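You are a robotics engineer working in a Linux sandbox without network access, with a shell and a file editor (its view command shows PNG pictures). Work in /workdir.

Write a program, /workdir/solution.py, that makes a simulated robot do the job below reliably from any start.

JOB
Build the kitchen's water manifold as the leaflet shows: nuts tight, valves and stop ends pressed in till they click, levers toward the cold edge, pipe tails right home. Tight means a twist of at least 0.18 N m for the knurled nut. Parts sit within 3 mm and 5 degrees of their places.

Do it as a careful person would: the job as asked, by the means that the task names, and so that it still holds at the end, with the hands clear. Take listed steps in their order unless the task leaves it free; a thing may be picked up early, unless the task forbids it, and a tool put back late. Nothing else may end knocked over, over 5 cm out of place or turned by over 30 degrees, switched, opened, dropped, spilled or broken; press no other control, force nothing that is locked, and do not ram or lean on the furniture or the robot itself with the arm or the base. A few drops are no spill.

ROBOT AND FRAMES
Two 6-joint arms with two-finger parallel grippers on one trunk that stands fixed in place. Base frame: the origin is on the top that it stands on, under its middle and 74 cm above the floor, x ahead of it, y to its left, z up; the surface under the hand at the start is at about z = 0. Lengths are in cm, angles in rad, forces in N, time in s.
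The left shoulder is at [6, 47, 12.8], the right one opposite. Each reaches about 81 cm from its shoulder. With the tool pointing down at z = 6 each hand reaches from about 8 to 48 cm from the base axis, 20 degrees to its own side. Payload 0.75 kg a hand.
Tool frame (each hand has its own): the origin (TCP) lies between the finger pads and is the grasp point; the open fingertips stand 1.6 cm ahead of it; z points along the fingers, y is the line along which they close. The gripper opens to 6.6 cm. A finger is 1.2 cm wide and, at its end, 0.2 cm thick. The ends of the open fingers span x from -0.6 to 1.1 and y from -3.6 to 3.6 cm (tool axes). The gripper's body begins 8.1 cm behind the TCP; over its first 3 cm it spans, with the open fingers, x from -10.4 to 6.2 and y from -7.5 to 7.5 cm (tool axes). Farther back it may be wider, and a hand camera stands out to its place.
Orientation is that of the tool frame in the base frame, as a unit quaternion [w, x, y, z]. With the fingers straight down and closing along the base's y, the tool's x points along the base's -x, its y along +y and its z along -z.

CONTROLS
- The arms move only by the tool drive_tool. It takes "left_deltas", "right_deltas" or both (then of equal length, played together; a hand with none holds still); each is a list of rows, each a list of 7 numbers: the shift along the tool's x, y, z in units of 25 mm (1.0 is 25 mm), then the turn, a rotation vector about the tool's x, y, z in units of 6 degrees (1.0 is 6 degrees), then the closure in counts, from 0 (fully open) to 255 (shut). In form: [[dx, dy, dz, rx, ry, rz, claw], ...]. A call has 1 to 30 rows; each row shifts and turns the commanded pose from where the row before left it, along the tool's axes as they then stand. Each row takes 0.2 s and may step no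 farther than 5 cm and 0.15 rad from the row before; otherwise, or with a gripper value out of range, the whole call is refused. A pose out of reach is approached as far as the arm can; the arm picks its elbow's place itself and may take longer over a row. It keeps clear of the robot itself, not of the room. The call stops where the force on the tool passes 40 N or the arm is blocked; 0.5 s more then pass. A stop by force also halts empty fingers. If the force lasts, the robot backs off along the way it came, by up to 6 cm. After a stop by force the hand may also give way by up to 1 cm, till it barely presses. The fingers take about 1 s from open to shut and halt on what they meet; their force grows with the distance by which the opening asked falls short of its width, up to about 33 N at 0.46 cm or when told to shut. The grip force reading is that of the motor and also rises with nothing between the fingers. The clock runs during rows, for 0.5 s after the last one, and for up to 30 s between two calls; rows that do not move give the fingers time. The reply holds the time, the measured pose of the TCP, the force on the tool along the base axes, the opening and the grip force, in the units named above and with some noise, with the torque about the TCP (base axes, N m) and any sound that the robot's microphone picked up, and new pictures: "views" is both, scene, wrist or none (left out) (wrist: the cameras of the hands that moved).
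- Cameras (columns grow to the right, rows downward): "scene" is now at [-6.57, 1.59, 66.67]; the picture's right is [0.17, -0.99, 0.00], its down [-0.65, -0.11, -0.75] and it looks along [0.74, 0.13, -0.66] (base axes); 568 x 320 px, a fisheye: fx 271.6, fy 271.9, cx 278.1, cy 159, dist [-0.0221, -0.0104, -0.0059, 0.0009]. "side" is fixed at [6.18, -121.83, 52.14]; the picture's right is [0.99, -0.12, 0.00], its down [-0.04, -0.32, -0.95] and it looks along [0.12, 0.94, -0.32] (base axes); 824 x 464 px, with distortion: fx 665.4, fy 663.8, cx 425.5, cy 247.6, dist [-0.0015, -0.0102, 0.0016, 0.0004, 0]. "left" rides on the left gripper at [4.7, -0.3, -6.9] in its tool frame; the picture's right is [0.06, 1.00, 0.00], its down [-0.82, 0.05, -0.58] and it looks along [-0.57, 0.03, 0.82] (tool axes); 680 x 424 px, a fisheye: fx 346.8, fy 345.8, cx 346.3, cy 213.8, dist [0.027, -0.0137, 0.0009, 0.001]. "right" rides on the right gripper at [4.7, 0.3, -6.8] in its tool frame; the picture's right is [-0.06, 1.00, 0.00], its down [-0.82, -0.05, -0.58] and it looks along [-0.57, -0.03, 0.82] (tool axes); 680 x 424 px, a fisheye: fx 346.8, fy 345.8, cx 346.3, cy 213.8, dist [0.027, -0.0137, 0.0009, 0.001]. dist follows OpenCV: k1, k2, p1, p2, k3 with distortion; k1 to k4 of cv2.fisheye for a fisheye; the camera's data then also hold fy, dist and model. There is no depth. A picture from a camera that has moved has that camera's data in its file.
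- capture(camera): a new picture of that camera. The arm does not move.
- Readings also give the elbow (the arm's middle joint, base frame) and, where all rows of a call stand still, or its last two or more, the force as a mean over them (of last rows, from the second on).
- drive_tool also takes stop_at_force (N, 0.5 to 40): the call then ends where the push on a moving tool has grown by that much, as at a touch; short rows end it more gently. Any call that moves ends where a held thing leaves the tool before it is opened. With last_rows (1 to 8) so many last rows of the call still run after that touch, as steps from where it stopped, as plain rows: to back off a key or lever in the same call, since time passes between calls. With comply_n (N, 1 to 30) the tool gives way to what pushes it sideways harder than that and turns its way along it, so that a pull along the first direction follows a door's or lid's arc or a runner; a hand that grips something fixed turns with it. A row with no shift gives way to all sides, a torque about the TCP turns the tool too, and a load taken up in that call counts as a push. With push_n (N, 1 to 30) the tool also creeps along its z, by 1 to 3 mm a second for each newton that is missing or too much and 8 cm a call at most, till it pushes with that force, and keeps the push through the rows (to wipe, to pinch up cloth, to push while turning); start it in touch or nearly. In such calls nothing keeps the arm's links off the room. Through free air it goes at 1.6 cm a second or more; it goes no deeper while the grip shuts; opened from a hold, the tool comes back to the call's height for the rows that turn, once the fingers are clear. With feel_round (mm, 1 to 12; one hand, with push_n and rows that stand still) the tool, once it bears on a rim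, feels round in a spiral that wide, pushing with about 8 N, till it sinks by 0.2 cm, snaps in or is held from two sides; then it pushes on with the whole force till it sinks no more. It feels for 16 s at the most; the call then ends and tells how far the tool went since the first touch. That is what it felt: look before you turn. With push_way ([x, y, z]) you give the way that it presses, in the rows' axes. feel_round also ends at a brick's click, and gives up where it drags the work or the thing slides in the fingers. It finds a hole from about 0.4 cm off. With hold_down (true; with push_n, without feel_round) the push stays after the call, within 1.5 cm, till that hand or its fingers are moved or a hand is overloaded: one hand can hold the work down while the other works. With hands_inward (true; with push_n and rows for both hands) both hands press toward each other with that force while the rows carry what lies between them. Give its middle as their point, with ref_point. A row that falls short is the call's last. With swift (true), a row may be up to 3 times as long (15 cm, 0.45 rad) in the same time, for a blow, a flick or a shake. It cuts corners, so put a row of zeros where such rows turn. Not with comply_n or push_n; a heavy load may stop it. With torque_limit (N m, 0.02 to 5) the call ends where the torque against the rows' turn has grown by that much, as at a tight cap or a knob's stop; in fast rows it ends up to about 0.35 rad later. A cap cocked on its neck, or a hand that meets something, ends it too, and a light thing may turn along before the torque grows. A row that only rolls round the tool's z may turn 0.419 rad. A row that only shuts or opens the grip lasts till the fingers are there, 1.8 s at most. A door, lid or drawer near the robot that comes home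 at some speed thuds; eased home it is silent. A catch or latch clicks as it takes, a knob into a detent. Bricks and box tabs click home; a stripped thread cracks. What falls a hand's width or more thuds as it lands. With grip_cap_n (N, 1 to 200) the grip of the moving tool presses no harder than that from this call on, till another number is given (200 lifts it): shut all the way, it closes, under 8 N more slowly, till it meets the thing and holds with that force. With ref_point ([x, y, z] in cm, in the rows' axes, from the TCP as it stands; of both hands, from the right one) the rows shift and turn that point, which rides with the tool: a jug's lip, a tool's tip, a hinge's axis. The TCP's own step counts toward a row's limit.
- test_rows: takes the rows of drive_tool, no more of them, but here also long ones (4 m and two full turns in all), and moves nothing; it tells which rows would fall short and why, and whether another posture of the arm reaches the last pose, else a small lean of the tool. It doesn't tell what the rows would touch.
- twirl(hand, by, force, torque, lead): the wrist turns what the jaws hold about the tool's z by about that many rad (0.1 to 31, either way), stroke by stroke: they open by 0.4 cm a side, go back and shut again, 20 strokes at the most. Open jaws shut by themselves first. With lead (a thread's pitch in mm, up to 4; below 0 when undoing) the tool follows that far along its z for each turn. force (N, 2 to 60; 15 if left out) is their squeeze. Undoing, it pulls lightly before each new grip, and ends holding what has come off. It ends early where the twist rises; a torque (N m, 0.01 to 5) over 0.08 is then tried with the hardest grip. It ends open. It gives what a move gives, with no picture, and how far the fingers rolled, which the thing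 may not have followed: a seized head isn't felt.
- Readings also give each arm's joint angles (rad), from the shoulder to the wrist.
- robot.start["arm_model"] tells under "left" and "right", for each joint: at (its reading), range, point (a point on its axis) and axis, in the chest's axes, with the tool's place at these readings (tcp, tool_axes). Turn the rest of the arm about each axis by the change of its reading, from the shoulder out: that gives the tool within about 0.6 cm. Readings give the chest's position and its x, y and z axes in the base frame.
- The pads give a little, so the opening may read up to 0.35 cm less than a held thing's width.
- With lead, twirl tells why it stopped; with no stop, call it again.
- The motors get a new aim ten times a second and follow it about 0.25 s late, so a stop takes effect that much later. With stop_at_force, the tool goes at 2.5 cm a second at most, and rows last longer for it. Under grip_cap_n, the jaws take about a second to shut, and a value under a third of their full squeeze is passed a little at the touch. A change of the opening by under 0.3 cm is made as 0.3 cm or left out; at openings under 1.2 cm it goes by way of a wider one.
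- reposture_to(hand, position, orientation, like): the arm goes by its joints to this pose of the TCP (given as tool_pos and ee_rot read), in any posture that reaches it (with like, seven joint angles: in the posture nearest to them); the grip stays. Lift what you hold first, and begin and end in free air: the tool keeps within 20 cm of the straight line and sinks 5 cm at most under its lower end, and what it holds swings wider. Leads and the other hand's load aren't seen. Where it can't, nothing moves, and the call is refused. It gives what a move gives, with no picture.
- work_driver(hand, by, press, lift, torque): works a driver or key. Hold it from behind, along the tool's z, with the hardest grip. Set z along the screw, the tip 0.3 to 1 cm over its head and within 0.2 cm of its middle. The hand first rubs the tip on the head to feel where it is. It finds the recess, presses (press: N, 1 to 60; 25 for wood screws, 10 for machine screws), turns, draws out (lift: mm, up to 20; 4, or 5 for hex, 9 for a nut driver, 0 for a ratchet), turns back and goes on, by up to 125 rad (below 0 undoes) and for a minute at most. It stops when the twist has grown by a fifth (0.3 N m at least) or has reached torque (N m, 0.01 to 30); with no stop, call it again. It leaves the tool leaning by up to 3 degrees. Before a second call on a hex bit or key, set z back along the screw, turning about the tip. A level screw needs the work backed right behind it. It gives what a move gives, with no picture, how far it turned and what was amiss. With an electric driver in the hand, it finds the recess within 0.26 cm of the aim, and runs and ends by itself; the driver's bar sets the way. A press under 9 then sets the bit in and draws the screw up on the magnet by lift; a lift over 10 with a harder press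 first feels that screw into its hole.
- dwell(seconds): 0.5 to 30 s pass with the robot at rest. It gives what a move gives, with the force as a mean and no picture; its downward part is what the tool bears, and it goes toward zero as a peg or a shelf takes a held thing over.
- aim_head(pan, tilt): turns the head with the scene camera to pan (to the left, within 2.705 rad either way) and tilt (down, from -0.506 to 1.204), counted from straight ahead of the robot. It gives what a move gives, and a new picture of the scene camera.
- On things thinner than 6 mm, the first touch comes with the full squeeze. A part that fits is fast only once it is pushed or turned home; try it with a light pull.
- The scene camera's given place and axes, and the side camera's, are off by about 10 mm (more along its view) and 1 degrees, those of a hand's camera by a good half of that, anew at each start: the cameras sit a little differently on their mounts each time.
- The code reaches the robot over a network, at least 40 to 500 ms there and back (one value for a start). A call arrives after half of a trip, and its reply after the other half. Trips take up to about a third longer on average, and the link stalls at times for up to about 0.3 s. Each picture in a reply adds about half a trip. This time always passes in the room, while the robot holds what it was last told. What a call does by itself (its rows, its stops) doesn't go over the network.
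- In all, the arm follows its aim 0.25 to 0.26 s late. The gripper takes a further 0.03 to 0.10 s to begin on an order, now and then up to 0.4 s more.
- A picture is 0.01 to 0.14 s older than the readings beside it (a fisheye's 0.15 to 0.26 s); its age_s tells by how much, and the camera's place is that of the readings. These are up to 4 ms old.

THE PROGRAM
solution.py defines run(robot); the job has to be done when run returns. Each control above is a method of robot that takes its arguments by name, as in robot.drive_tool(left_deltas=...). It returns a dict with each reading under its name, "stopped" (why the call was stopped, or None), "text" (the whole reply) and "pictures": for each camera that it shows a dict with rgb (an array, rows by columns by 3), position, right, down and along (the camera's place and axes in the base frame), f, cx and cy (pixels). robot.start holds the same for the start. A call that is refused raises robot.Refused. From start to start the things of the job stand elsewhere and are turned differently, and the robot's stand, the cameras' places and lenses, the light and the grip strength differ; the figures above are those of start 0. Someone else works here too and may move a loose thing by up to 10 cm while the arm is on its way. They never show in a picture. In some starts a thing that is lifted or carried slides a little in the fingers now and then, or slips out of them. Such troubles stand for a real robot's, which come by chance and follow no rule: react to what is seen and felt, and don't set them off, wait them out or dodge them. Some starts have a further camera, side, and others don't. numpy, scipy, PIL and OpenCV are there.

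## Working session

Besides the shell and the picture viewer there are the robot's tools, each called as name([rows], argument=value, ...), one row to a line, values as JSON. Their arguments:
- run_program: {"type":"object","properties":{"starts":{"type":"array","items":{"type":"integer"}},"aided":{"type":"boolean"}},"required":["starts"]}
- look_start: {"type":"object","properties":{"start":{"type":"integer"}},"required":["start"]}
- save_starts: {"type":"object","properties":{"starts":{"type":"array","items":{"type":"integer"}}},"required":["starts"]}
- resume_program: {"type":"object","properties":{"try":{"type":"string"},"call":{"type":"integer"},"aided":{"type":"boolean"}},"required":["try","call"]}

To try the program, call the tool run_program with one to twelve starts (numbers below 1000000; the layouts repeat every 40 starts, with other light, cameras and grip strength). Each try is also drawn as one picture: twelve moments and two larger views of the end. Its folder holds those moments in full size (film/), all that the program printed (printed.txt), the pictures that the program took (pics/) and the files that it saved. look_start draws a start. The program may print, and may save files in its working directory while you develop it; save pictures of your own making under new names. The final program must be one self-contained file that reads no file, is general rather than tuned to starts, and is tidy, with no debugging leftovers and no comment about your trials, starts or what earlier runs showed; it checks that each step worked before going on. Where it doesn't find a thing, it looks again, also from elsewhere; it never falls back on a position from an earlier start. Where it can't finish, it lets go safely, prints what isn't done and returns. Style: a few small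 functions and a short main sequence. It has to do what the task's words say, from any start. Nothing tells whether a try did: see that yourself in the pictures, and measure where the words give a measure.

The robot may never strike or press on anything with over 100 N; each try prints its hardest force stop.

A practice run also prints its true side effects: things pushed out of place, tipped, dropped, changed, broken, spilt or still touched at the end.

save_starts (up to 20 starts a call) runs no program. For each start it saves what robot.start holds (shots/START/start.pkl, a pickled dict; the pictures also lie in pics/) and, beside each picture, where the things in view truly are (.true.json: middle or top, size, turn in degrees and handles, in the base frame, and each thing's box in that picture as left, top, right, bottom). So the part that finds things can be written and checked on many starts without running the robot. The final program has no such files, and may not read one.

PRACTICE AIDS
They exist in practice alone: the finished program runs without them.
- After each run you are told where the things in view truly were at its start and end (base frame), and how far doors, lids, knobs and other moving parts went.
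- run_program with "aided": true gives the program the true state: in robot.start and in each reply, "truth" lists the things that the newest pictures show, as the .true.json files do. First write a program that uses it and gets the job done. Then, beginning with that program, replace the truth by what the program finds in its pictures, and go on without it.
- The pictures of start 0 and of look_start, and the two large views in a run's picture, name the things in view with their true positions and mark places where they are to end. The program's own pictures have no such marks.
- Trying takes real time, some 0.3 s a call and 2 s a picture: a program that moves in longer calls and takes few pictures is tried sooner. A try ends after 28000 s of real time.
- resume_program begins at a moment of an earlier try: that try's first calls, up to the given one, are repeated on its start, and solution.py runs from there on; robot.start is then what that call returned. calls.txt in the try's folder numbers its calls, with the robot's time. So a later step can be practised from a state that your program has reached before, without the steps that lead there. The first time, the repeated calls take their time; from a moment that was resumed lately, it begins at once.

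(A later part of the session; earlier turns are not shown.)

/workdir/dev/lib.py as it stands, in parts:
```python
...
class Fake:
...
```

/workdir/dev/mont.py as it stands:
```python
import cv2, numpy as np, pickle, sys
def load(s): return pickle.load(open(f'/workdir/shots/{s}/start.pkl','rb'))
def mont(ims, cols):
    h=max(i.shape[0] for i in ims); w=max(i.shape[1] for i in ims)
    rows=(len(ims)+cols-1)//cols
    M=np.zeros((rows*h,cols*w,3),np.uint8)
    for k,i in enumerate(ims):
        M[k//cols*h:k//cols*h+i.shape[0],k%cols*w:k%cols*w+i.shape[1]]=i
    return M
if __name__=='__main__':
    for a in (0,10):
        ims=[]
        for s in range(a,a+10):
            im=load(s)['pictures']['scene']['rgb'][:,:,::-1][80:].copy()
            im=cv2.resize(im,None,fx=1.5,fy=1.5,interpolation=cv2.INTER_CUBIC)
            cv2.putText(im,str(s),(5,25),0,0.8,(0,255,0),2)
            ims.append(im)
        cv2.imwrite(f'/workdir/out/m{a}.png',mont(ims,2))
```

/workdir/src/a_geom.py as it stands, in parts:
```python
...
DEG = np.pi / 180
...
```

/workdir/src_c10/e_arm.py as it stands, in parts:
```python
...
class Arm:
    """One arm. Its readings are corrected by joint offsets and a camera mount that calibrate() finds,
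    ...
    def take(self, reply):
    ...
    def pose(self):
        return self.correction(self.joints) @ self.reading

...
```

View /workdir/out/a.png

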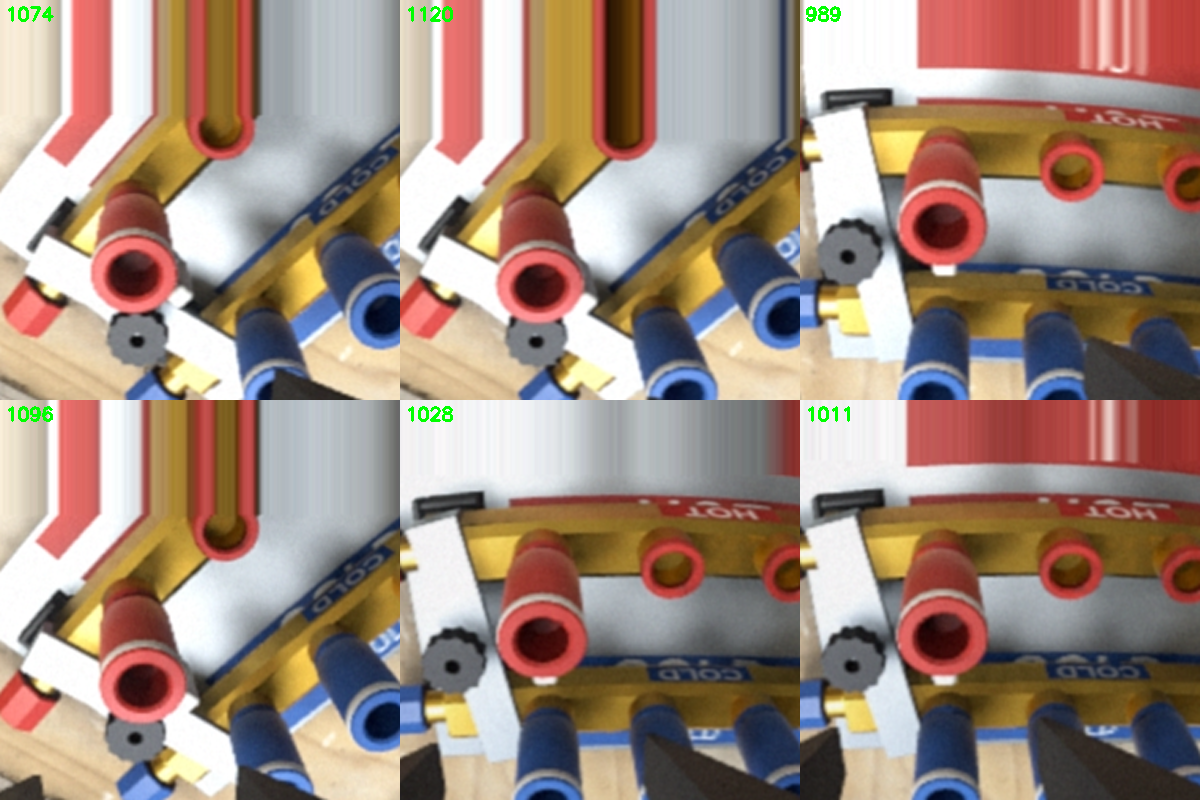

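```bash
cd /workdir; awk '$1>=398 && $1<=515' runs/031_start181/notes.txt | sed -E 's/ +/ /g; s/\[ /[/g' | cut -c1-140; cat dev/j.py
```

```text
398 held 0.47 69 [0.02 -1.07 -0.05 -0.25 0.03 -0.12]
398 locate plate 0.71 317 [-0.13 -0.02 -0.14 -0.02 -0.12 -0.02] [-0.02 -0.11]
400 held 0.59 68 [-0.01 -0.47 -0.21 0.07 0.03 -0.19]
400 locate plate 0.83 360 [-0.4 0.31 -0.17 0.02 -0.09 -0.07] [0.02 -0.08]
401 settle [-0.03 0.04 0.24] [-0.14 0.37 -0.05 0.21 -0.09 -0.16] [0. 0. 0. 0. 0. 0.]
402 lower 0.0 [-0.1 0.27 -0.05 0.01 0.01 1.48] [-1.1 2.9 1.2] 
403 lower 0.0 [0.01 0.39 -0.06 -0.02 0.02 1.23] [0.7 -1. 3.8] 
404 lower 0.0 [-0.1 0.27 -0.07 -0. 0.03 0.95] [-0.1 -0.7 4.4] 
405 lower 0.0 [0.02 0.39 -0.07 -0.03 0.03 0.9 ] [0.9 0.1 8.7] 
410 pull -0.0 [2.2 -5.6 -13.3]
411 pull -0.0 [1.3 -5.3 -12.9]
414 flank [-0.47 0.06 0.28]
415 settle [0.05 -0.15 0.36] [0.08 0.22 0.31 -0.16 -0.09 0.05] [0. 0. 0. 0. 0. 0.]
418 settle [0.03 -0.05 0.21] [0.08 0.16 0.08 0.01 0.03 0.16] [0.05 0. 0.18 -0.1 -0.05 0. ]
421 settle [0.06 -0.13 0.37] [-0.03 0.33 0.31 0.3 -0.14 0.05] [0.1 0.16 0.23 -0.09 -0.04 0.1 ]
424 settle [-0.04 0.04 0.29] [-0.03 0.45 -0.09 -0.1 0.03 -0.13] [0.08 0.49 0.42 0.09 -0.12 0.12]
428 flank [-0.01 0.12 0.04]
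430 flank [-0.07 0.1 -0.02]
434 stroke [-0.5 0.09 -0.15] 0.06 2.31 False 5.6
436 flank [-0.38 0.03 -0.14]
437 settle [-0.21 -0.01 -0.14] [-0.26 -0.18 -0.04 0.01 -0.09 0.22] [0.06 0.94 0.36 0.02 -0.11 0.05]
440 settle [0.12 0.05 0.03] [0.14 0.16 -0.09 0.12 0.14 -0.07] [-0.1 0.94 0.34 0.03 -0.16 0.18]
443 settle [0.07 0.01 0.11] [0.14 0.16 0.08 -0.28 -0.09 -0.07] [-0.02 1.1 0.28 0.1 -0.07 0.14]
446 settle [0.03 -0. 0.17] [0.08 0.22 -0.04 -0.16 0.03 0.1 ] [0.07 1.26 0.33 -0.06 -0.13 0.09]
450 flank [0.09 -0.1 0.07]
452 flank [-0.12 -0.1 -0.19]
453 settle [-0.07 0.21 -0.98] [-0. -0.99 -0.43 0.01 0.26 -0.21] [0.12 1.48 0.31 -0.16 -0.11 0.16]
456 settle [-0.08 0.15 -1.22] [-0. -1.68 0.2 0.12 -0.15 -0.21] [0.12 1.48 0.31 -0.15 -0.11 0.03]
459 settle [-0.07 -0.02 0.03] [-0.12 0.16 -0.09 0.01 0.14 0.08] [0.11 -0.2 0.43 -0.08 -0.2 -0.1 ]
460 flank [-0.07 -0.06 0.05]
464 stroke [0.07 0.01 -0.12] 0.03 2.25 False 5.61
466 flank [0.18 -0.07 -0.11]
468 flank [-0. -0.03 -0.13]
472 stroke [0.07 0.09 -0.2 ] 0.07 2.25 False 5.59
474 flank [0.25 0.08 -0.18]
475 settle [-0.1 -0.03 0.33] [-0.15 0.73 -0.49 0.12 0.66 0.22] [0.11 -0.2 0.43 -0.08 -0.2 -0.1 ]
478 settle [-0.02 0.01 0.18] [-0.15 0.45 -0.21 0.24 0.14 -0.07] [0.03 -0.2 0.13 -0.08 0.2 0.03]
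481 settle [-0. -0.1 0.32] [-0.03 0.16 0.37 0.01 -0.37 -0.07] [-0.06 0.25 0.01 0.06 0.28 -0.01]
484 settle [0.06 -0.01 0.15] [0.14 0.22 -0.09 -0.16 0.14 0.22] [-0.08 0.41 0.23 0.07 0.06 -0.05]
488 flank [0.02 -0.08 0.25]
489 settle [0.04 0.16 -0.16] [0.14 -0.07 -0.32 -0.1 0.14 -0.07] [-0. 0.63 0.17 -0.03 0.14 0.08]
492 settle [-0.03 0.05 0.04] [-0.03 0.16 -0.09 0.01 0.03 0.22] [0.08 0.63 0.17 -0.09 0.14 0.08]
493 flank [-0.01 0.03 0.09]
495 flank [-0.16 0.04 0.06]
498 STOP stopped in row 15 (left hand): the torque grew by the amount asked; th [19.08 4.09 6.53]
498 stroke [-0.8 0.51 -0.08] -0.06 2.27 True 1.64
501 flank [-0.87 0.52 -0.07]
502 settle [-0.01 0. 0.3 ] [-0.02 0.4 -0.02 -0.1 -0.22 0.17] [0. 0. 0. 0. 0. 0.]
505 settle [0.03 0.01 0.16] [0.09 0.17 0.09 -0.1 -0.22 -0. ] [-0.01 0. -0.01 -0.06 0. 0.1 ]
508 settle [-0. -0.03 0.08] [-0.02 0.05 -0.02 -0.16 0.06 0.28] [0.04 0.17 0.04 -0.13 -0.13 0.1 ]
509 flank [0.08 -0.04 0.11]
510 flank [0.01 -0.17 0.11]
513 STOP stopped in row 8 (left hand): the torque grew by the amount asked; the [18.75 3.43 6.67]
513 stroke [-1.13 -0.14 0.06] -0.08 1.93 True 0.92
import pickle,sys,numpy as np
np.set_printoptions(precision=2,suppress=True,linewidth=200)
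run,side,a,b=sys.argv[1],sys.argv[2],int(sys.argv[3]),int(sys.argv[4])
L=pickle.load(open(f'/workdir/runs/{run}/log.pkl','rb'))
off=int(sys.argv[5]) if len(sys.argv)>5 else 0
for i in range(a,b+1):
    n,kw,r=L[i-off]
    rows=kw.get(side+'_deltas')
    print(i,n[:5],len(rows) if rows else '-',rows[-1][-1] if rows else '', np.array(r[side+'_tool_pos']),np.delete(r[side+'_joint angles'],2),np.array(r[side+'_force']).round(0),np.array(r[side+'_wrist_torque']),r[side+'_opening'],(r['stopped'] or '')[:60])
```

```bash
cd /workdir; cat > dev/t48.py <<'EOF'
from lib import *
# t48.py RUN side a b : corrected pose relative to first, per call
run,side=sys.argv[1:3]; log=pickle.load(open(f'/workdir/runs/{run}/log.pkl','rb')); cal=pickle.load(open(f'/workdir/runs/{run}/cal.pkl','rb'))
a=Arm(Fake(log[0][2]),side); a.offsets,a.mount=cal[side]
for c in range(int(sys.argv[3]),int(sys.argv[4])+1):
    n,kw,r=log[c]; a.take(r); rows=kw.get(side+'_deltas')
    print(c,n[:3],len(rows) if rows else '-',a.pose[:3,3],'ax',a.pose[:2,2]/DEG,'q',(a.joints/DEG).round(1),'F',a.force.round(0),'%.2f'%a.twist,a.opening,(r['stopped'] or '')[:18])
EOF
cd dev; python t48.py 031_start181 left 428 436 | sed -E 's/ +/ /g'; python t48.py 031_start181 left 493 514 | sed -E 's/ +/ /g'
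```

```text
428 dri 2 [19.78 3.76 6.65] ax [0.77 0.42] q [ 71.4 23.7 88.3 0.6 70.7 -159.9] F [-3. 4. 0.] -0.03 3.42 
429 dri 30 [19.76 3.73 6.6 ] ax [0.79 0.3 ] q [71.4 23.8 88.3 0.8 70.7 58. ] F [-2. 3. 0.] -0.05 3.42 
430 dri 14 [19.79 3.76 6.59] ax [0.82 0.55] q [ 71.4 23.8 88.3 0.6 70.8 160.1] F [-1. 5. -1.] -0.03 3.42 
431 dri 2 [19.46 3.72 6.61] ax [0.24 0.48] q [ 71.6 23.8 88.3 1.1 70.9 160.4] F [-3. 5. 0.] -0.03 2.33 
432 dri 1 [19.47 3.74 6.61] ax [0.24 0.47] q [ 71.6 23.8 88.3 1.1 70.9 160.5] F [ 3. -5. 17.] -0.03 2.33 
433 dri 30 [19.37 3.42 6.53] ax [ 0.16 -0.36] q [ 71.7 23.8 88.5 1.4 70. -58.3] F [ 3. -8. 14.] 0.06 2.31 
434 dri 14 [19.38 3.66 6.46] ax [0.21 0.33] q [ 71.7 23.8 88.5 1.2 70.5 -160.2] F [ 1. -1. 13.] 0.06 2.31 
435 dri 2 [19.37 3.65 6.46] ax [0.22 0.33] q [ 71.7 23.8 88.5 1.2 70.5 -160.5] F [ 1. -3. 4.] -0.03 2.31 
436 dri 2 [19.41 3.67 6.47] ax [0.42 0.48] q [ 71.7 23.8 88.5 1. 70.5 -160.4] F [-0. 5. -1.] -0.01 3.42 
493 dri 2 [19.78 3.68 6.69] ax [0.68 0.23] q [ 71.4 23.8 88.2 0.7 70.7 -160.6] F [ 1. -1. 1.] -0.02 3.36 
494 dri 30 [19.67 3.72 6.67] ax [0.56 0.33] q [71.4 23.8 88.3 0.9 70.8 58.1] F [-0. 2. 0.] -0.01 3.36 
495 dri 14 [19.69 3.7 6.67] ax [0.65 0.39] q [ 71.4 23.8 88.2 0.9 70.7 160.4] F [-0. 2. 0.] -0.02 3.36 
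496 dri 2 [19.6 3.64 6.65] ax [0.63 0.37] q [ 71.6 23.8 88.3 0.9 70.7 160.9] F [-1. -1. 1.] -0.08 2.33 
497 dri 1 [19.6 3.64 6.65] ax [0.63 0.37] q [ 71.6 23.8 88.3 0.9 70.7 160.9] F [ 2. -2. 11.] -0.01 2.33 
498 dri 30 [19.08 4.09 6.53] ax [0.15 1.71] q [72. 23.7 88.6 1. 72. 66.4] F [-0. 4. -0.] -0.06 2.27 stopped in row 15 
499 rep - [19.09 4.09 6.52] ax [0.14 1.7 ] q [72. 23.8 88.6 0.9 72. 66.7] F [-1. 1. 8.] -0.01 2.27 
500 dri 2 [19.08 4.09 6.52] ax [0.15 1.71] q [72. 23.8 88.6 1. 72. 66.5] F [ 1. -2. -3.] 0.06 2.27 
501 dri 2 [19.08 4.08 6.54] ax [0.15 1.71] q [72. 23.7 88.6 1. 72. 66.4] F [ 1. -3. -1.] -0.03 3.36 
502 dri 1 [19.94 3.56 6.91] ax [0.74 0.08] q [71.2 23.8 87.7 0.9 71.1 66.1] F [-5. 12. 1.] 0.05 3.4 
503 rep - [19.77 3.61 6.41] ax [0.36 0.08] q [71.3 24. 88.3 1.2 70.3 67.3] F [ 7. 0. 19.] -0.09 3.38 
504 rep - [19.81 3.58 6.57] ax [0.61 0.19] q [71.3 24. 88. 1. 70.7 66.9] F [-2. 6. -6.] 0.09 3.4 
505 rep - [19.99 3.57 6.77] ax [0.63 0.2 ] q [71.1 24. 87.6 0.9 71.1 66.3] F [-1. 4. -6.] 0.05 3.4 
506 rep - [19.68 3.57 6.41] ax [0.26 0.09] q [71.4 24.1 88.3 1.2 70.4 67.1] F [ 5. 1. 19.] -0.09 3.38 
507 rep - [19.73 3.53 6.53] ax [0.5 0.19] q [71.4 24.1 88. 1. 70.6 66.7] F [-2. 7. -6.] 0.03 3.4 
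508 rep - [19.95 3.52 6.68] ax [0.63 0.09] q [71.2 24.1 87.7 1. 70.8 66. ] F [-1. 4. -5.] 0.03 3.4 
509 dri 2 [20.03 3.52 6.72] ax [0.86 0.08] q [71.1 24. 87.7 0.8 70.8 66. ] F [-0. 3. -2.] -0.06 3.36 
510 dri 13 [19.87 3.5 6.71] ax [0.64 0.07] q [ 71.3 24. 87.7 0.9 70.7 160.4] F [-2. 2. -0.] -0.03 3.36 
511 dri 2 [19.61 3.41 6.73] ax [ 0.39 -0.01] q [ 71.5 24. 87.7 1.2 70.7 160.5] F [-2. 3. 0.] 0.01 2.21 
512 dri 1 [19.6 3.39 6.74] ax [ 0.54 -0.03] q [ 71.6 24. 87.8 1. 70.7 160.8] F [ 3. -6. 4.] -0.06 2.18 
513 dri 30 [18.75 3.43 6.67] ax [-0.3 0.13] q [ 72.3 23.8 88.2 1.9 70.9 107.8] F [-1. 2. 1.] -0.08 1.93 stopped in row 8 (
514 rep - [18.74 3.41 6.66] ax [-0.3 0.13] q [ 72.3 23.8 88.2 1.8 70.9 108.1] F [-1. 1. 7.] 0.01 1.91 
```

```bash
cd /workdir && wc -l src/*.py && ls runs | tail -15
```

```text
   74 src/a_geom.py
  121 src/b_shapes.py
   86 src/c_parts.py
  205 src/d_sight.py
  226 src/e_arm.py
   88 src/f_calib.py
   83 src/g_kinds.py
  217 src/h_bench.py
  111 src/i_plan.py
  310 src/j_moves.py
  232 src/k_job.py
    2 src/z_main.py
 1755 total
030_start140
030_start149
030_start154
031_start165
031_start168
031_start169
031_start175
031_start176
031_start178
031_start179
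031_start181
031_start182
031_start183
031_start191
031_start194
```

```bash
cd /workdir && cat src/k_job.py src/z_main.py
```

```text
# ---------------------------------------------------------------- the job

PATIENCE, NUT_POST = 9, 2.3


def clicked(bench):
    return any(arm.clicked for arm in bench.arms)


def targets(bench, seat, part):
    """The poses in which the part fits the seat. A nut may start with a slight lean."""
    pose, leans = bench.seat_pose(seat), [np.eye(4)]
    for arm in bench.arms if seat.name == "nut" else []:
        axis = np.cross(unit((inv(pose) @ shift(*arm.shoulder))[:3, 3] * (1, 1, 0)), -UP)
        leans += [turn(*axis * angle * DEG) for angle in (2, 4, 6)]
    poses = np.concatenate([pose @ lean @ KINDS[seat.name].symmetry for lean in leans])
    return poses[[np.argmin([norm(gap(pose, part.pose)) for pose in poses])]] if bench.seat_of(part) else poses


def choose(bench):
    """The next seat and its part: one that has entered its seat, one that is in hand, or the easiest to bring."""
    parts, costs = [arm.held for arm in bench.arms if arm.held] or bench.loose, {}
    for part in filter(bench.seat_of, parts):
        return bench.seat_of(part), part
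    for seat in bench.due_seats():
        if min(costs.values(), default=np.inf) > 2 * REGRIP:
            costs |= {(seat, part): Route(bench, part, targets(bench, seat, part)).plan()[0]
                      for part in parts if part.name == seat.name}
    if min(costs.values(), default=np.inf) == np.inf:
        raise Mishap(f"no {bench.due_seats()[0].name} is to be had")
    return min(costs, key=costs.get)


def free_rolls(bench, arm, tool):
    """The ends of the longest roll that the hand can make about its axis without coming near anything."""
    relief, now = Relief(bench.obstacles(arm.held)), arm.wound(arm.joints_for(tool))
    rolls = np.linspace(-2.8, 2.8, 57)
    free = [relief.headroom(apply(tool @ turn(z=roll - now), skin(HAND_BODY, 1.5)), 0.9).min() > 0 for roll in rolls]
    first, last = max(np.flatnonzero(np.diff(np.r_[0, free, 0])).reshape(-1, 2), key=np.ptp, default=(0, 0))
    if last - first < 5:
        raise Mishap("there is no room to turn the nut")
    return rolls[first], rolls[last - 1]


def proves_tight(arm):
    """Turns on by tiny steps, and tells whether the twist stays well above what is asked."""
    twists = [0, 0]
    while len(twists) < 18 and min(twists[-2:]) < 0.34:
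        arm.nudge(0.025)
        twists.append(arm.twist)
    note("  twists", np.array(twists), arm.opening)
    return np.minimum(twists[1:], twists[:-1]).max() > 0.26


def start_nut(bench, arm, seat, place, first, last):
    """Sets the held nut on its stud and turns it about its own axis till it has caught. Returns its true place."""
    for _ in range(3):
        place = place @ turn(z=arm.wound(arm.joints_for(place @ arm.hold)) - first)
        place = enter(bench, arm, place, bench.assembly(), seat.force, seat.short)
        arm.move(shift(z=-0.3) @ arm.pose)
        arm.wind(last, inv(arm.hold)[:3, 3], torque_limit=0.15)
        if withstands_pull(arm):
            return place
        arm.move(shift(z=2) @ arm.pose, pace=1.0)
    raise Mishap("the nut does not catch the thread")


def flank(arm, place):
    """Brings the open fingers round the nut: low enough to hold it, and clear of the clamp under it."""
    tool = place @ hand_pose((0, 0, NUT_POST), 0)
    post = tool @ turn(z=arm.wound(arm.joints) - arm.wound(arm.joints_for(tool))) @ shift(-0.1)
    for _ in range(4):
        miss = (arm.pose - post)[:3, 3]
        note("  flank", miss)
        if norm(miss[:2]) < 0.25 and abs(miss[2]) < 0.17:
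            return
        arm.settle(post, UP, 0.1, slack=0.1)
        arm.bear(0)
    if abs(arm.pose - post)[2, 3] > 0.3:
        raise Mishap("the fingers do not come round the nut")


def screw_on(bench, arm, seat, place):
    """Turns the held nut down, stroke by stroke, till it is tight right from the start of a stroke."""
    first, last = free_rolls(bench, arm, place @ arm.hold)
    if not (bench.seat_of(arm.held) and withstands_pull(arm)):
        place = start_nut(bench, arm, seat, place, first, last)
    for _ in range(int(80 / (last - first)) + 3):
        arm.bear(0)
        arm.grip(arm.width + SPARE)
        flank(arm, place)
        arm.wind(first)
        flank(arm, place)
        arm.grip(0)
        arm.move(shift(z=-0.15) @ arm.pose)
        stopped = arm.wind(last, torque_limit=0.12) or arm.twist > 0.17
        note("  stroke", (arm.pose[:3, 3] - place[:3, 3] - NUT_POST * UP), arm.twist, arm.opening, stopped, arm.wound(arm.joints) - first)
        if stopped and arm.wound(arm.joints) < first + 0.6 and proves_tight(arm):
            return
    raise Mishap("the nut does not get tight")


def bed(bench, arm, seat, place):
    """Lowers a manifold into its cradles clear of their high end wall, and then slides it up to that wall."""
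    goal = enter(bench, arm, place @ shift(-0.3), bench.assembly(), seat.force, seat.short) @ shift(0.5) @ arm.hold
    for _ in range(3):
        arm.bear(0)
        arm.move(shift(z=min(0.2, arm.pose[2, 3] - goal[2, 3])) @ goal, pace=0.2)
        sink(arm, goal, seat.force)
        if gap(goal @ inv(arm.hold), arm.held.pose)[3] > -0.25:
            break


def put_in(bench, arm, seat, place):
    """Lets the held part down into its seat, or sets it right if it has entered that already."""
    if bench.seat_of(arm.held):
        sink(arm, place @ arm.hold, seat.force)
    else:
        place = enter(bench, arm, place, bench.assembly(), seat.force, seat.short)
    if seat.step >= PUSH_FITS:
        shove(arm, place @ arm.hold)


def press_home(bench, arm, seat, part):
    """Presses on the part's rim with both fingertips."""
    tool, top = arm.pose_at(arm.aim), apply(part.pose, (0, 0, part.high[2]))
    tip, proud = np.array([0.4 - np.clip(6 * tool[2, 0], -0.45, 0.45), 0, 1.6]), part.pose[2, 3] - seat.z
    goal = shift(*top - proud * UP - apply(tool, tip)) @ tool
    arm.grip(1.2 if seat.name == "pipe" else 1.7)
    arm.settle(shift(z=proud + 0.8) @ goal, UP, 0.1, tip)
    sink(arm, goal, 8)
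    with suppress(Mishap):
        shove(arm, goal)
    arm.bear(0)
    arm.move(shift(z=proud + 0.8) @ goal, pace=0.6)
    arm.grip(part.high[0] * 2 + SPARE)
    part.pose = bench.seat_pose(seat)


def inspect(bench, seat, part, view):
    """Finds how the part sits in its seat; returns how far it is off its place."""
    bench.locate([*bench.assembly(), part], view)
    seen = best_fit(part, view, bench.things(part), (0.02, 0.02, 0.03, 0.5, 0.5, 0.3), part.pose)
    if seen.support < 0.35 or not bench.seat_of(seen):
        raise Mishap(f"the {part.name} is not in its seat")
    part.pose = seen.pose @ lever_turn(seen, view, bench.things(part))
    miss = gap(bench.seat_pose(seat), part.pose)
    note("RESULT", *seat[1:4], seen.support, seen.seen, miss / U)
    return miss


def is_home(bench, arm, seat, part):
    """Draws the hand back from the part that it has let go, and tells whether that is right down in its seat."""
    place = bench.seat_pose(seat)
    part.pose = shift(z=np.clip(part.pose[2, 3] - place[2, 3], 0, 1)) @ place
    arm.move(arm.pose_at(arm.aim) @ shift(z=-6.5), rest=2, views="wrist")
    miss = inspect(bench, seat, part, View(arm))
    return miss[5] + abs(miss[1]) * part.high[0] < seat.high if seat.high else clicked(bench)


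def is_square(bench, seat, part):
    if "valve" in part.name:
        inspect(bench, seat, part, from_cold_edge(bench, part))
    return abs(gap(bench.seat_pose(seat), part.pose)[2]) < 3 * DEG or len(KINDS[part.name].symmetry) > 2


def seat_part(bench, seat, part):
    arm, place = carry(bench, part, targets(bench, seat, part))
    {1: bed, NUTS: screw_on}.get(seat.step, put_in)(bench, arm, seat, place)
    release(arm, 2.5 * way_up(arm.pose))
    for presses in range(3):
        if is_home(bench, arm, seat, part):
            return
        if seat.step < PUSH_FITS or presses == 2:
            raise Mishap(f"the {part.name} is not home")
        press_home(bench, arm, seat, part)


def install(bench):
    seat, part = choose(bench)
    for _ in range(3):
        seat_part(bench, seat, part)
        if is_square(bench, seat, part):
            return bench.accept(seat, part)
    raise Mishap(f"the {part.name} is not square")


def clear_hands(bench, keep):
    """Draws the hands back from the work. A part that is not in a seat is kept in hand, or else laid down."""
    for arm in sorted(bench.arms, key=lambda arm: bool(arm.held)):
        if arm.held and not bench.seat_of(arm.held):
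            arm.bear(0)
            arm.move(shift(z=3) @ arm.pose, pace=1.0)
            if keep:
                continue
            lay_down(bench, arm)
        elif not arm.at_home():
            arm.width = max(arm.opening, arm.width * bool(arm.held))
            release(arm, -9 * arm.pose[:3, 2])
        travel(bench, arm, arm.home)


def work(bench):
    """Gets ready, as far as that is needed at first or after a mishap, and fits the next part."""
    if bench.failures:
        clear_hands(bench, keep=bench.failures % 4)
    if not bench.plate:
        bench.plate = calibrate(bench.arms)
        calibrated(bench)
    if not bench.rack or bench.failures and not any(arm.held for arm in bench.arms):
        survey(bench)
        checkpoint(bench)
    install(bench)


def build(bench):
    refused = bench.arms[0].robot.Refused
    while len(bench.fitted) < len(SEATS) and bench.failures < PATIENCE:
        try:
            work(bench)
            bench.failures = 0
        except (Mishap, refused) as mishap:
            print("Trying again:", mishap)
            note("MISHAP", mishap)
            bench.failures += 1
        checkpoint(bench)
    with suppress(Mishap, refused):
        clear_hands(bench, keep=False)
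    left = [seat.name for seat in SEATS if seat not in bench.fitted]
    print("Not fitted: " + ", ".join(left) if left else "The manifold is built.")


def run(robot):
    build(Bench([Arm(robot, "left"), Arm(robot, "right")]))
```

```bash
cd /workdir && cat src/e_arm.py
```

```text
# ---------------------------------------------------------------- arms

UPPER, FORE, HAND, CRANK = np.hypot(5.95, 30), 30.0, 19.975, np.arctan2(5.95, 30)
JOINT_LOW = np.array([-2.9, -1.2, 0.45, -2.2, 0.3, -2.98])
JOINT_HIGH = np.array([2.9, 1.18, 2.8, 2.2, 2.14, 2.98])
DRAG = np.array([0.17, 0.96, 0.47, 0.14, 0.19, 0.26]) * DEG
HOOK = np.array([0.9, 1.0, 1.2, 1.1, 1.1, 1.1]) * DEG
STIFFNESS = np.array([100, 290, 370, 50, 60, 12]) * 100.0
SHOULDER = np.array([0, 1, 0, 0, 0, 0])
ROW_UNITS = np.array([6 * DEG] * 3 + [2.5] * 3)
OVERREACH, MOST_TRIM, TRIM_GAIN = 0.07, 2 * DEG, 0.6 + 0.4 * SHOULDER
FULL_OPENING, CAMERA = 6.6, np.array([4.7, 0, -6.8])


def lower_limits(load):
    """The joints' lower limits. With a manifold the elbow has to stay well bent, or its friction reads as a blow."""
    return JOINT_LOW + (0, 0, 0.4 * bool(load and "manifold" in load.name), 0, 0, 0)


class Arm:
    """One arm. Its readings are corrected by joint offsets and a camera mount that calibrate() finds,
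    and its commands lead each joint by the friction that it drags and the load that bends it."""

    def __init__(self, robot, side):
        self.robot, self.side, self.sign = robot, side, 1 if side == "left" else -1
        self.shoulder, self.home = np.array([6.0, 47.0 * self.sign, 12.8]), hand_pose((34, 52 * self.sign, 27), 0)
        self.offsets, self.mount = np.zeros(6), np.eye(4)
        self.claw, self.held, self.hold, self.width, self.clicked = 0, None, None, 0.0, False
        self.take(robot.start)
        self.restart()

    def take(self, reply):
        w, x, y, z = reply[self.side + "_ee_rot"]
        self.reading = shift(*reply[self.side + "_tool_pos"]) @ turn(*Rotation.from_quat([x, y, z, w]).as_rotvec())
        self.joints = np.delete(reply[self.side + "_joint angles"], 2)
        self.opening, self.reply = reply[self.side + "_opening"], reply
        self.twist = -self.reading[:3, 2] @ reply[self.side + "_wrist_torque"]
        self.force = np.array(reply[self.side + "_force"])
        self.clicked |= any(line.startswith("heard") and "snap" in line for line in reply["text"].splitlines())
        if self.held:
            self.held.pose = self.pose @ inv(self.hold)

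    def restart(self):
        self.command, self.aim, self.known = self.reading, self.joints, False
        self.lead, self.trim, self.press = np.zeros(6), np.zeros(6), 0.0

    def heed(self, reply):
        """Takes the reply to a move; returns why the arm stopped short, or None."""
        self.take(reply)
        if reply["stopped"]:
            note("  STOP", reply["stopped"][:70], self.pose[:3, 3])
            self.restart()
        if self.held and self.opening < self.width - 0.6:
            name, self.held = self.held.name, None
            raise Mishap(f"the {name} slipped out of the fingers")
        return reply["stopped"]

    def reposture(self, command):
        """Goes by the joints to a command that is near; returns whether the robot has taken it."""
        x, y, z, w = Rotation.from_matrix(command[:3, :3]).as_quat()
        try:
            reply = self.robot.reposture_to(hand=self.side, position=command[:3, 3].tolist(),
                                            orientation=[w, x, y, z], like=np.insert(self.joints, 2, 0).tolist())
        except self.robot.Refused as why:
            note("  REFUSED", str(why)[:200])
            return False
        self.command = command
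        self.heed(reply)
        return True

    def align(self):
        """Tells the robot the command afresh, as it drifts over many rows and is lost at a stop."""
        if not self.known:
            self.command, self.known = self.reading, True
        self.reposture(self.command)

    def forward(self, q):
        s = -self.sign
        return (shift(*self.shoulder) @ turn(z=s * q[0]) @ turn(y=q[1]) @ shift(5.95, 0, 30) @ turn(y=q[2])
                @ shift(z=FORE) @ turn(z=s * q[3]) @ turn(y=q[4]) @ turn(z=s * q[5]) @ shift(z=HAND))

    def pose_at(self, q):
        return self.forward(q + self.offsets)

    def joints_for(self, poses):
        x, y, z = np.moveaxis(poses[..., :3, 3] - HAND * poses[..., :3, 2] - self.shoulder, -1, 0)
        swing, s = np.arctan2(y, x), -self.sign
        bend = np.arccos(np.clip((x * x + y * y + z * z - UPPER ** 2 - FORE ** 2) / (2 * UPPER * FORE), -1, 1))
        rise = np.arctan2(np.hypot(x, y), z) - np.arctan2(FORE * np.sin(bend), UPPER + FORE * np.cos(bend))
        east, north, up = np.moveaxis(poses[..., :3, :3], (-2, -1), (0, 1))
        out, across = east * np.cos(swing) + north * np.sin(swing), north * np.cos(swing) - east * np.sin(swing)
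        cos, sin = np.cos(rise + bend), np.sin(rise + bend)
        under, along = out * cos - up * sin, out * sin + up * cos
        return np.stack([s * swing, rise - CRANK, bend + CRANK, s * np.arctan2(across[2], under[2]),
                         np.arccos(np.clip(along[2], -1, 1)), s * np.arctan2(along[1], -along[0])], -1) - self.offsets

    def room(self, poses, load=None):
        """How far (rad) the joints stay inside their working range at these poses; below 0 is out of reach."""
        q = self.joints_for(poses)
        return np.minimum(q - lower_limits(load), JOINT_HIGH - q).min(-1)

    def within_reach(self, pose, slack=0.0):
        """The pose, drawn toward the shoulder if the arm is too short for it."""
        inward = unit((self.shoulder - pose[:3, 3]) * (1, 1, 0))
        least = lower_limits(self.held)[2] - slack
        while self.joints_for(pose)[2] < least and inward @ (self.shoulder - pose[:3, 3]) > 20:
            pose = shift(*inward / 4) @ pose
        return pose

    def sag(self, q):
        """How far the arm's weight, less the force with which it is to press down, bends each joint."""
        def energy(q):
            tool = self.pose_at(q)
            return 480 * np.cos(q[1] + CRANK) + (10.6 - self.press) * tool[2, 3] - 8.1 * HAND * tool[2, 2]
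        return (energy(q) - np.array([energy(q + nudge) for nudge in 1e-4 * np.eye(6)])) / 1e-4 / STIFFNESS

    def correction(self, q):
        return self.pose_at(q) @ inv(self.forward(q))

    @property
    def pose(self):
        return self.correction(self.joints) @ self.reading

    def at_home(self):
        return norm(self.pose[:3, 3] - self.home[:3, 3]) < 5

    def path(self, goals, pace=3.0):
        """Joint angles, a row each, along straight lines through the goals where the joints allow it."""
        rows = [self.aim]
        for goal in goals:
            a, b, start = rows[-1], self.joints_for(goal), self.pose_at(rows[-1])
            count = int(np.ceil(max(norm(goal[:3, 3] - start[:3, 3]) / pace, abs(b - a).sum() / 0.25,
                                    norm(gap(start, goal)[:3]) / 0.1, abs(b - a)[5] / 0.1, 1)))
            shares = np.linspace(0, 1, count + 1)[1:, None]
            swung = a + shares * (b - a)
            straight = np.array([self.pose_at(q) for q in swung])
            straight[:, :3, 3] = start[:3, 3] + shares * (goal[:3, 3] - start[:3, 3])
            rows += list(self.joints_for(straight) if self.room(straight).min() > -0.05 else swung)
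        return rows[1:]

    def drive(self, rows, views="none", **options):
        deltas = {self.side + "_deltas": [[*map(float, row), self.claw] for row in rows]}
        return self.heed(self.robot.drive_tool(**deltas, views=views, **options))

    def aim_at(self, q):
        """Takes the joint angles as the new aim; returns the command that gets the arm there."""
        self.lead, self.aim = np.clip(self.lead + (q - self.aim) / (0.15 * DEG), -1, 1), q
        return self.forward(q + DRAG * self.lead + self.trim - self.sag(q))

    def glide(self, q):
        """Goes by the joints to angles that are near, which is more exact than going by rows."""
        self.known = True
        if not self.reposture(self.aim_at(q)):
            self.follow([q])
        elif not self.known:
            raise Mishap(f"the {self.side} arm met something")

    def follow(self, path, rest=0, views="none", **options):
        """Goes along the joint angles. Returns whether the torque limit, if one is given, ended the move."""
        if not self.known:
            self.align()
        rows = []
        for q in [*path, *[path[-1]] * rest]:
            first, six = self.command, gap(self.command, self.aim_at(q))
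            count = int(np.ceil(max(norm(six[:3]) / 0.145, norm(six[3:]) / 4.8, 1)))
            for share in np.linspace(0, 1, count + 1)[1:]:
                rows.append(np.roll(gap(self.command, first @ step(share * six)) / ROW_UNITS, 3))
                self.command = first @ step(share * six)
        for first in range(0, len(rows), 30):
            if stop := self.drive(rows[first:first + 30], views if first + 30 >= len(rows) else "none", **options):
                if "torque grew" not in stop:
                    raise Mishap(f"the {self.side} arm met something")
                return True
        return False

    def move(self, *goals, pace=3.0, **options):
        self.follow(self.path([self.within_reach(goal, OVERREACH) for goal in goals], pace), **options)

    def settle(self, goal, way, tolerance, point=(0, 0, 0), slack=0.3):
        """Brings a point of the tool to its place, within the tolerance across the way and the slack along it,
        with each joint ready to go on against the way."""
        if self.room(goal, self.held) < -OVERREACH:
            raise Mishap(f"the {self.side} arm does not reach its place")
        q = self.joints_for(goal)
        away = q - self.joints_for(shift(*way) @ goal)
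        self.follow(self.path([goal], 1.2))
        for _ in range(4):
            miss = apply(self.pose, point) - apply(goal, point)
            note("  settle", miss, (q - self.joints) / DEG, self.trim / DEG)
            if norm(np.cross(miss, way)) < tolerance and abs(miss @ way) < slack:
                break
            hook = HOOK * np.where(abs(away) > 0.2 * DEG, np.sign(away), np.where(self.lead > 0, -1, 1))
            shortfall = (q - self.joints) * (self.lead * hook < -0.5 * HOOK)
            self.trim = np.clip(self.trim + TRIM_GAIN * shortfall, -MOST_TRIM, MOST_TRIM)
            for share in 1, 0.3, 0:
                self.glide(q + share * hook)
        if norm(apply(self.pose, point) - apply(goal, point)) > 0.8:
            raise Mishap(f"the {self.side} arm does not get to its place")

    def wound(self, q):
        """How far the hand is rolled in the sense that tightens."""
        return -self.sign * q[5]

    def wind(self, angle, about=(0, 0, 0), **options):
        """Rolls the hand to this angle, keeping a point of the tool where it is."""
        end, centre = np.r_[self.aim[:5], -self.sign * angle], apply(self.pose_at(self.aim), about)
        poses = map(self.pose_at, np.linspace(self.aim, end, 2 + int(norm(end - self.aim) / 0.13))[1:])
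        return self.follow([self.joints_for(shift(*centre - apply(pose, about)) @ pose) for pose in poses], **options)

    def nudge(self, angle):
        """Turns the command a little about the hand's axis."""
        self.command = self.command @ turn(z=angle)
        self.drive([(0, 0, 0, 0, 0, angle / ROW_UNITS[0])])

    def bear(self, force):
        """Presses straight down with this force, and no other, from where the hand stands.
        Only the shoulder is led past its friction, so the other joints hold still."""
        self.aim = np.where(SHOULDER, self.joints, self.aim) if self.press and force else self.joints
        self.lead, self.press = np.sign(force) * SHOULDER, force
        self.follow([self.aim], rest=1)

    def grip(self, opening, views="none"):
        self.claw = int(round(255 * np.clip(1 - opening / FULL_OPENING, 0, 1)))
        self.drive(np.zeros((2, 6)), views)
```

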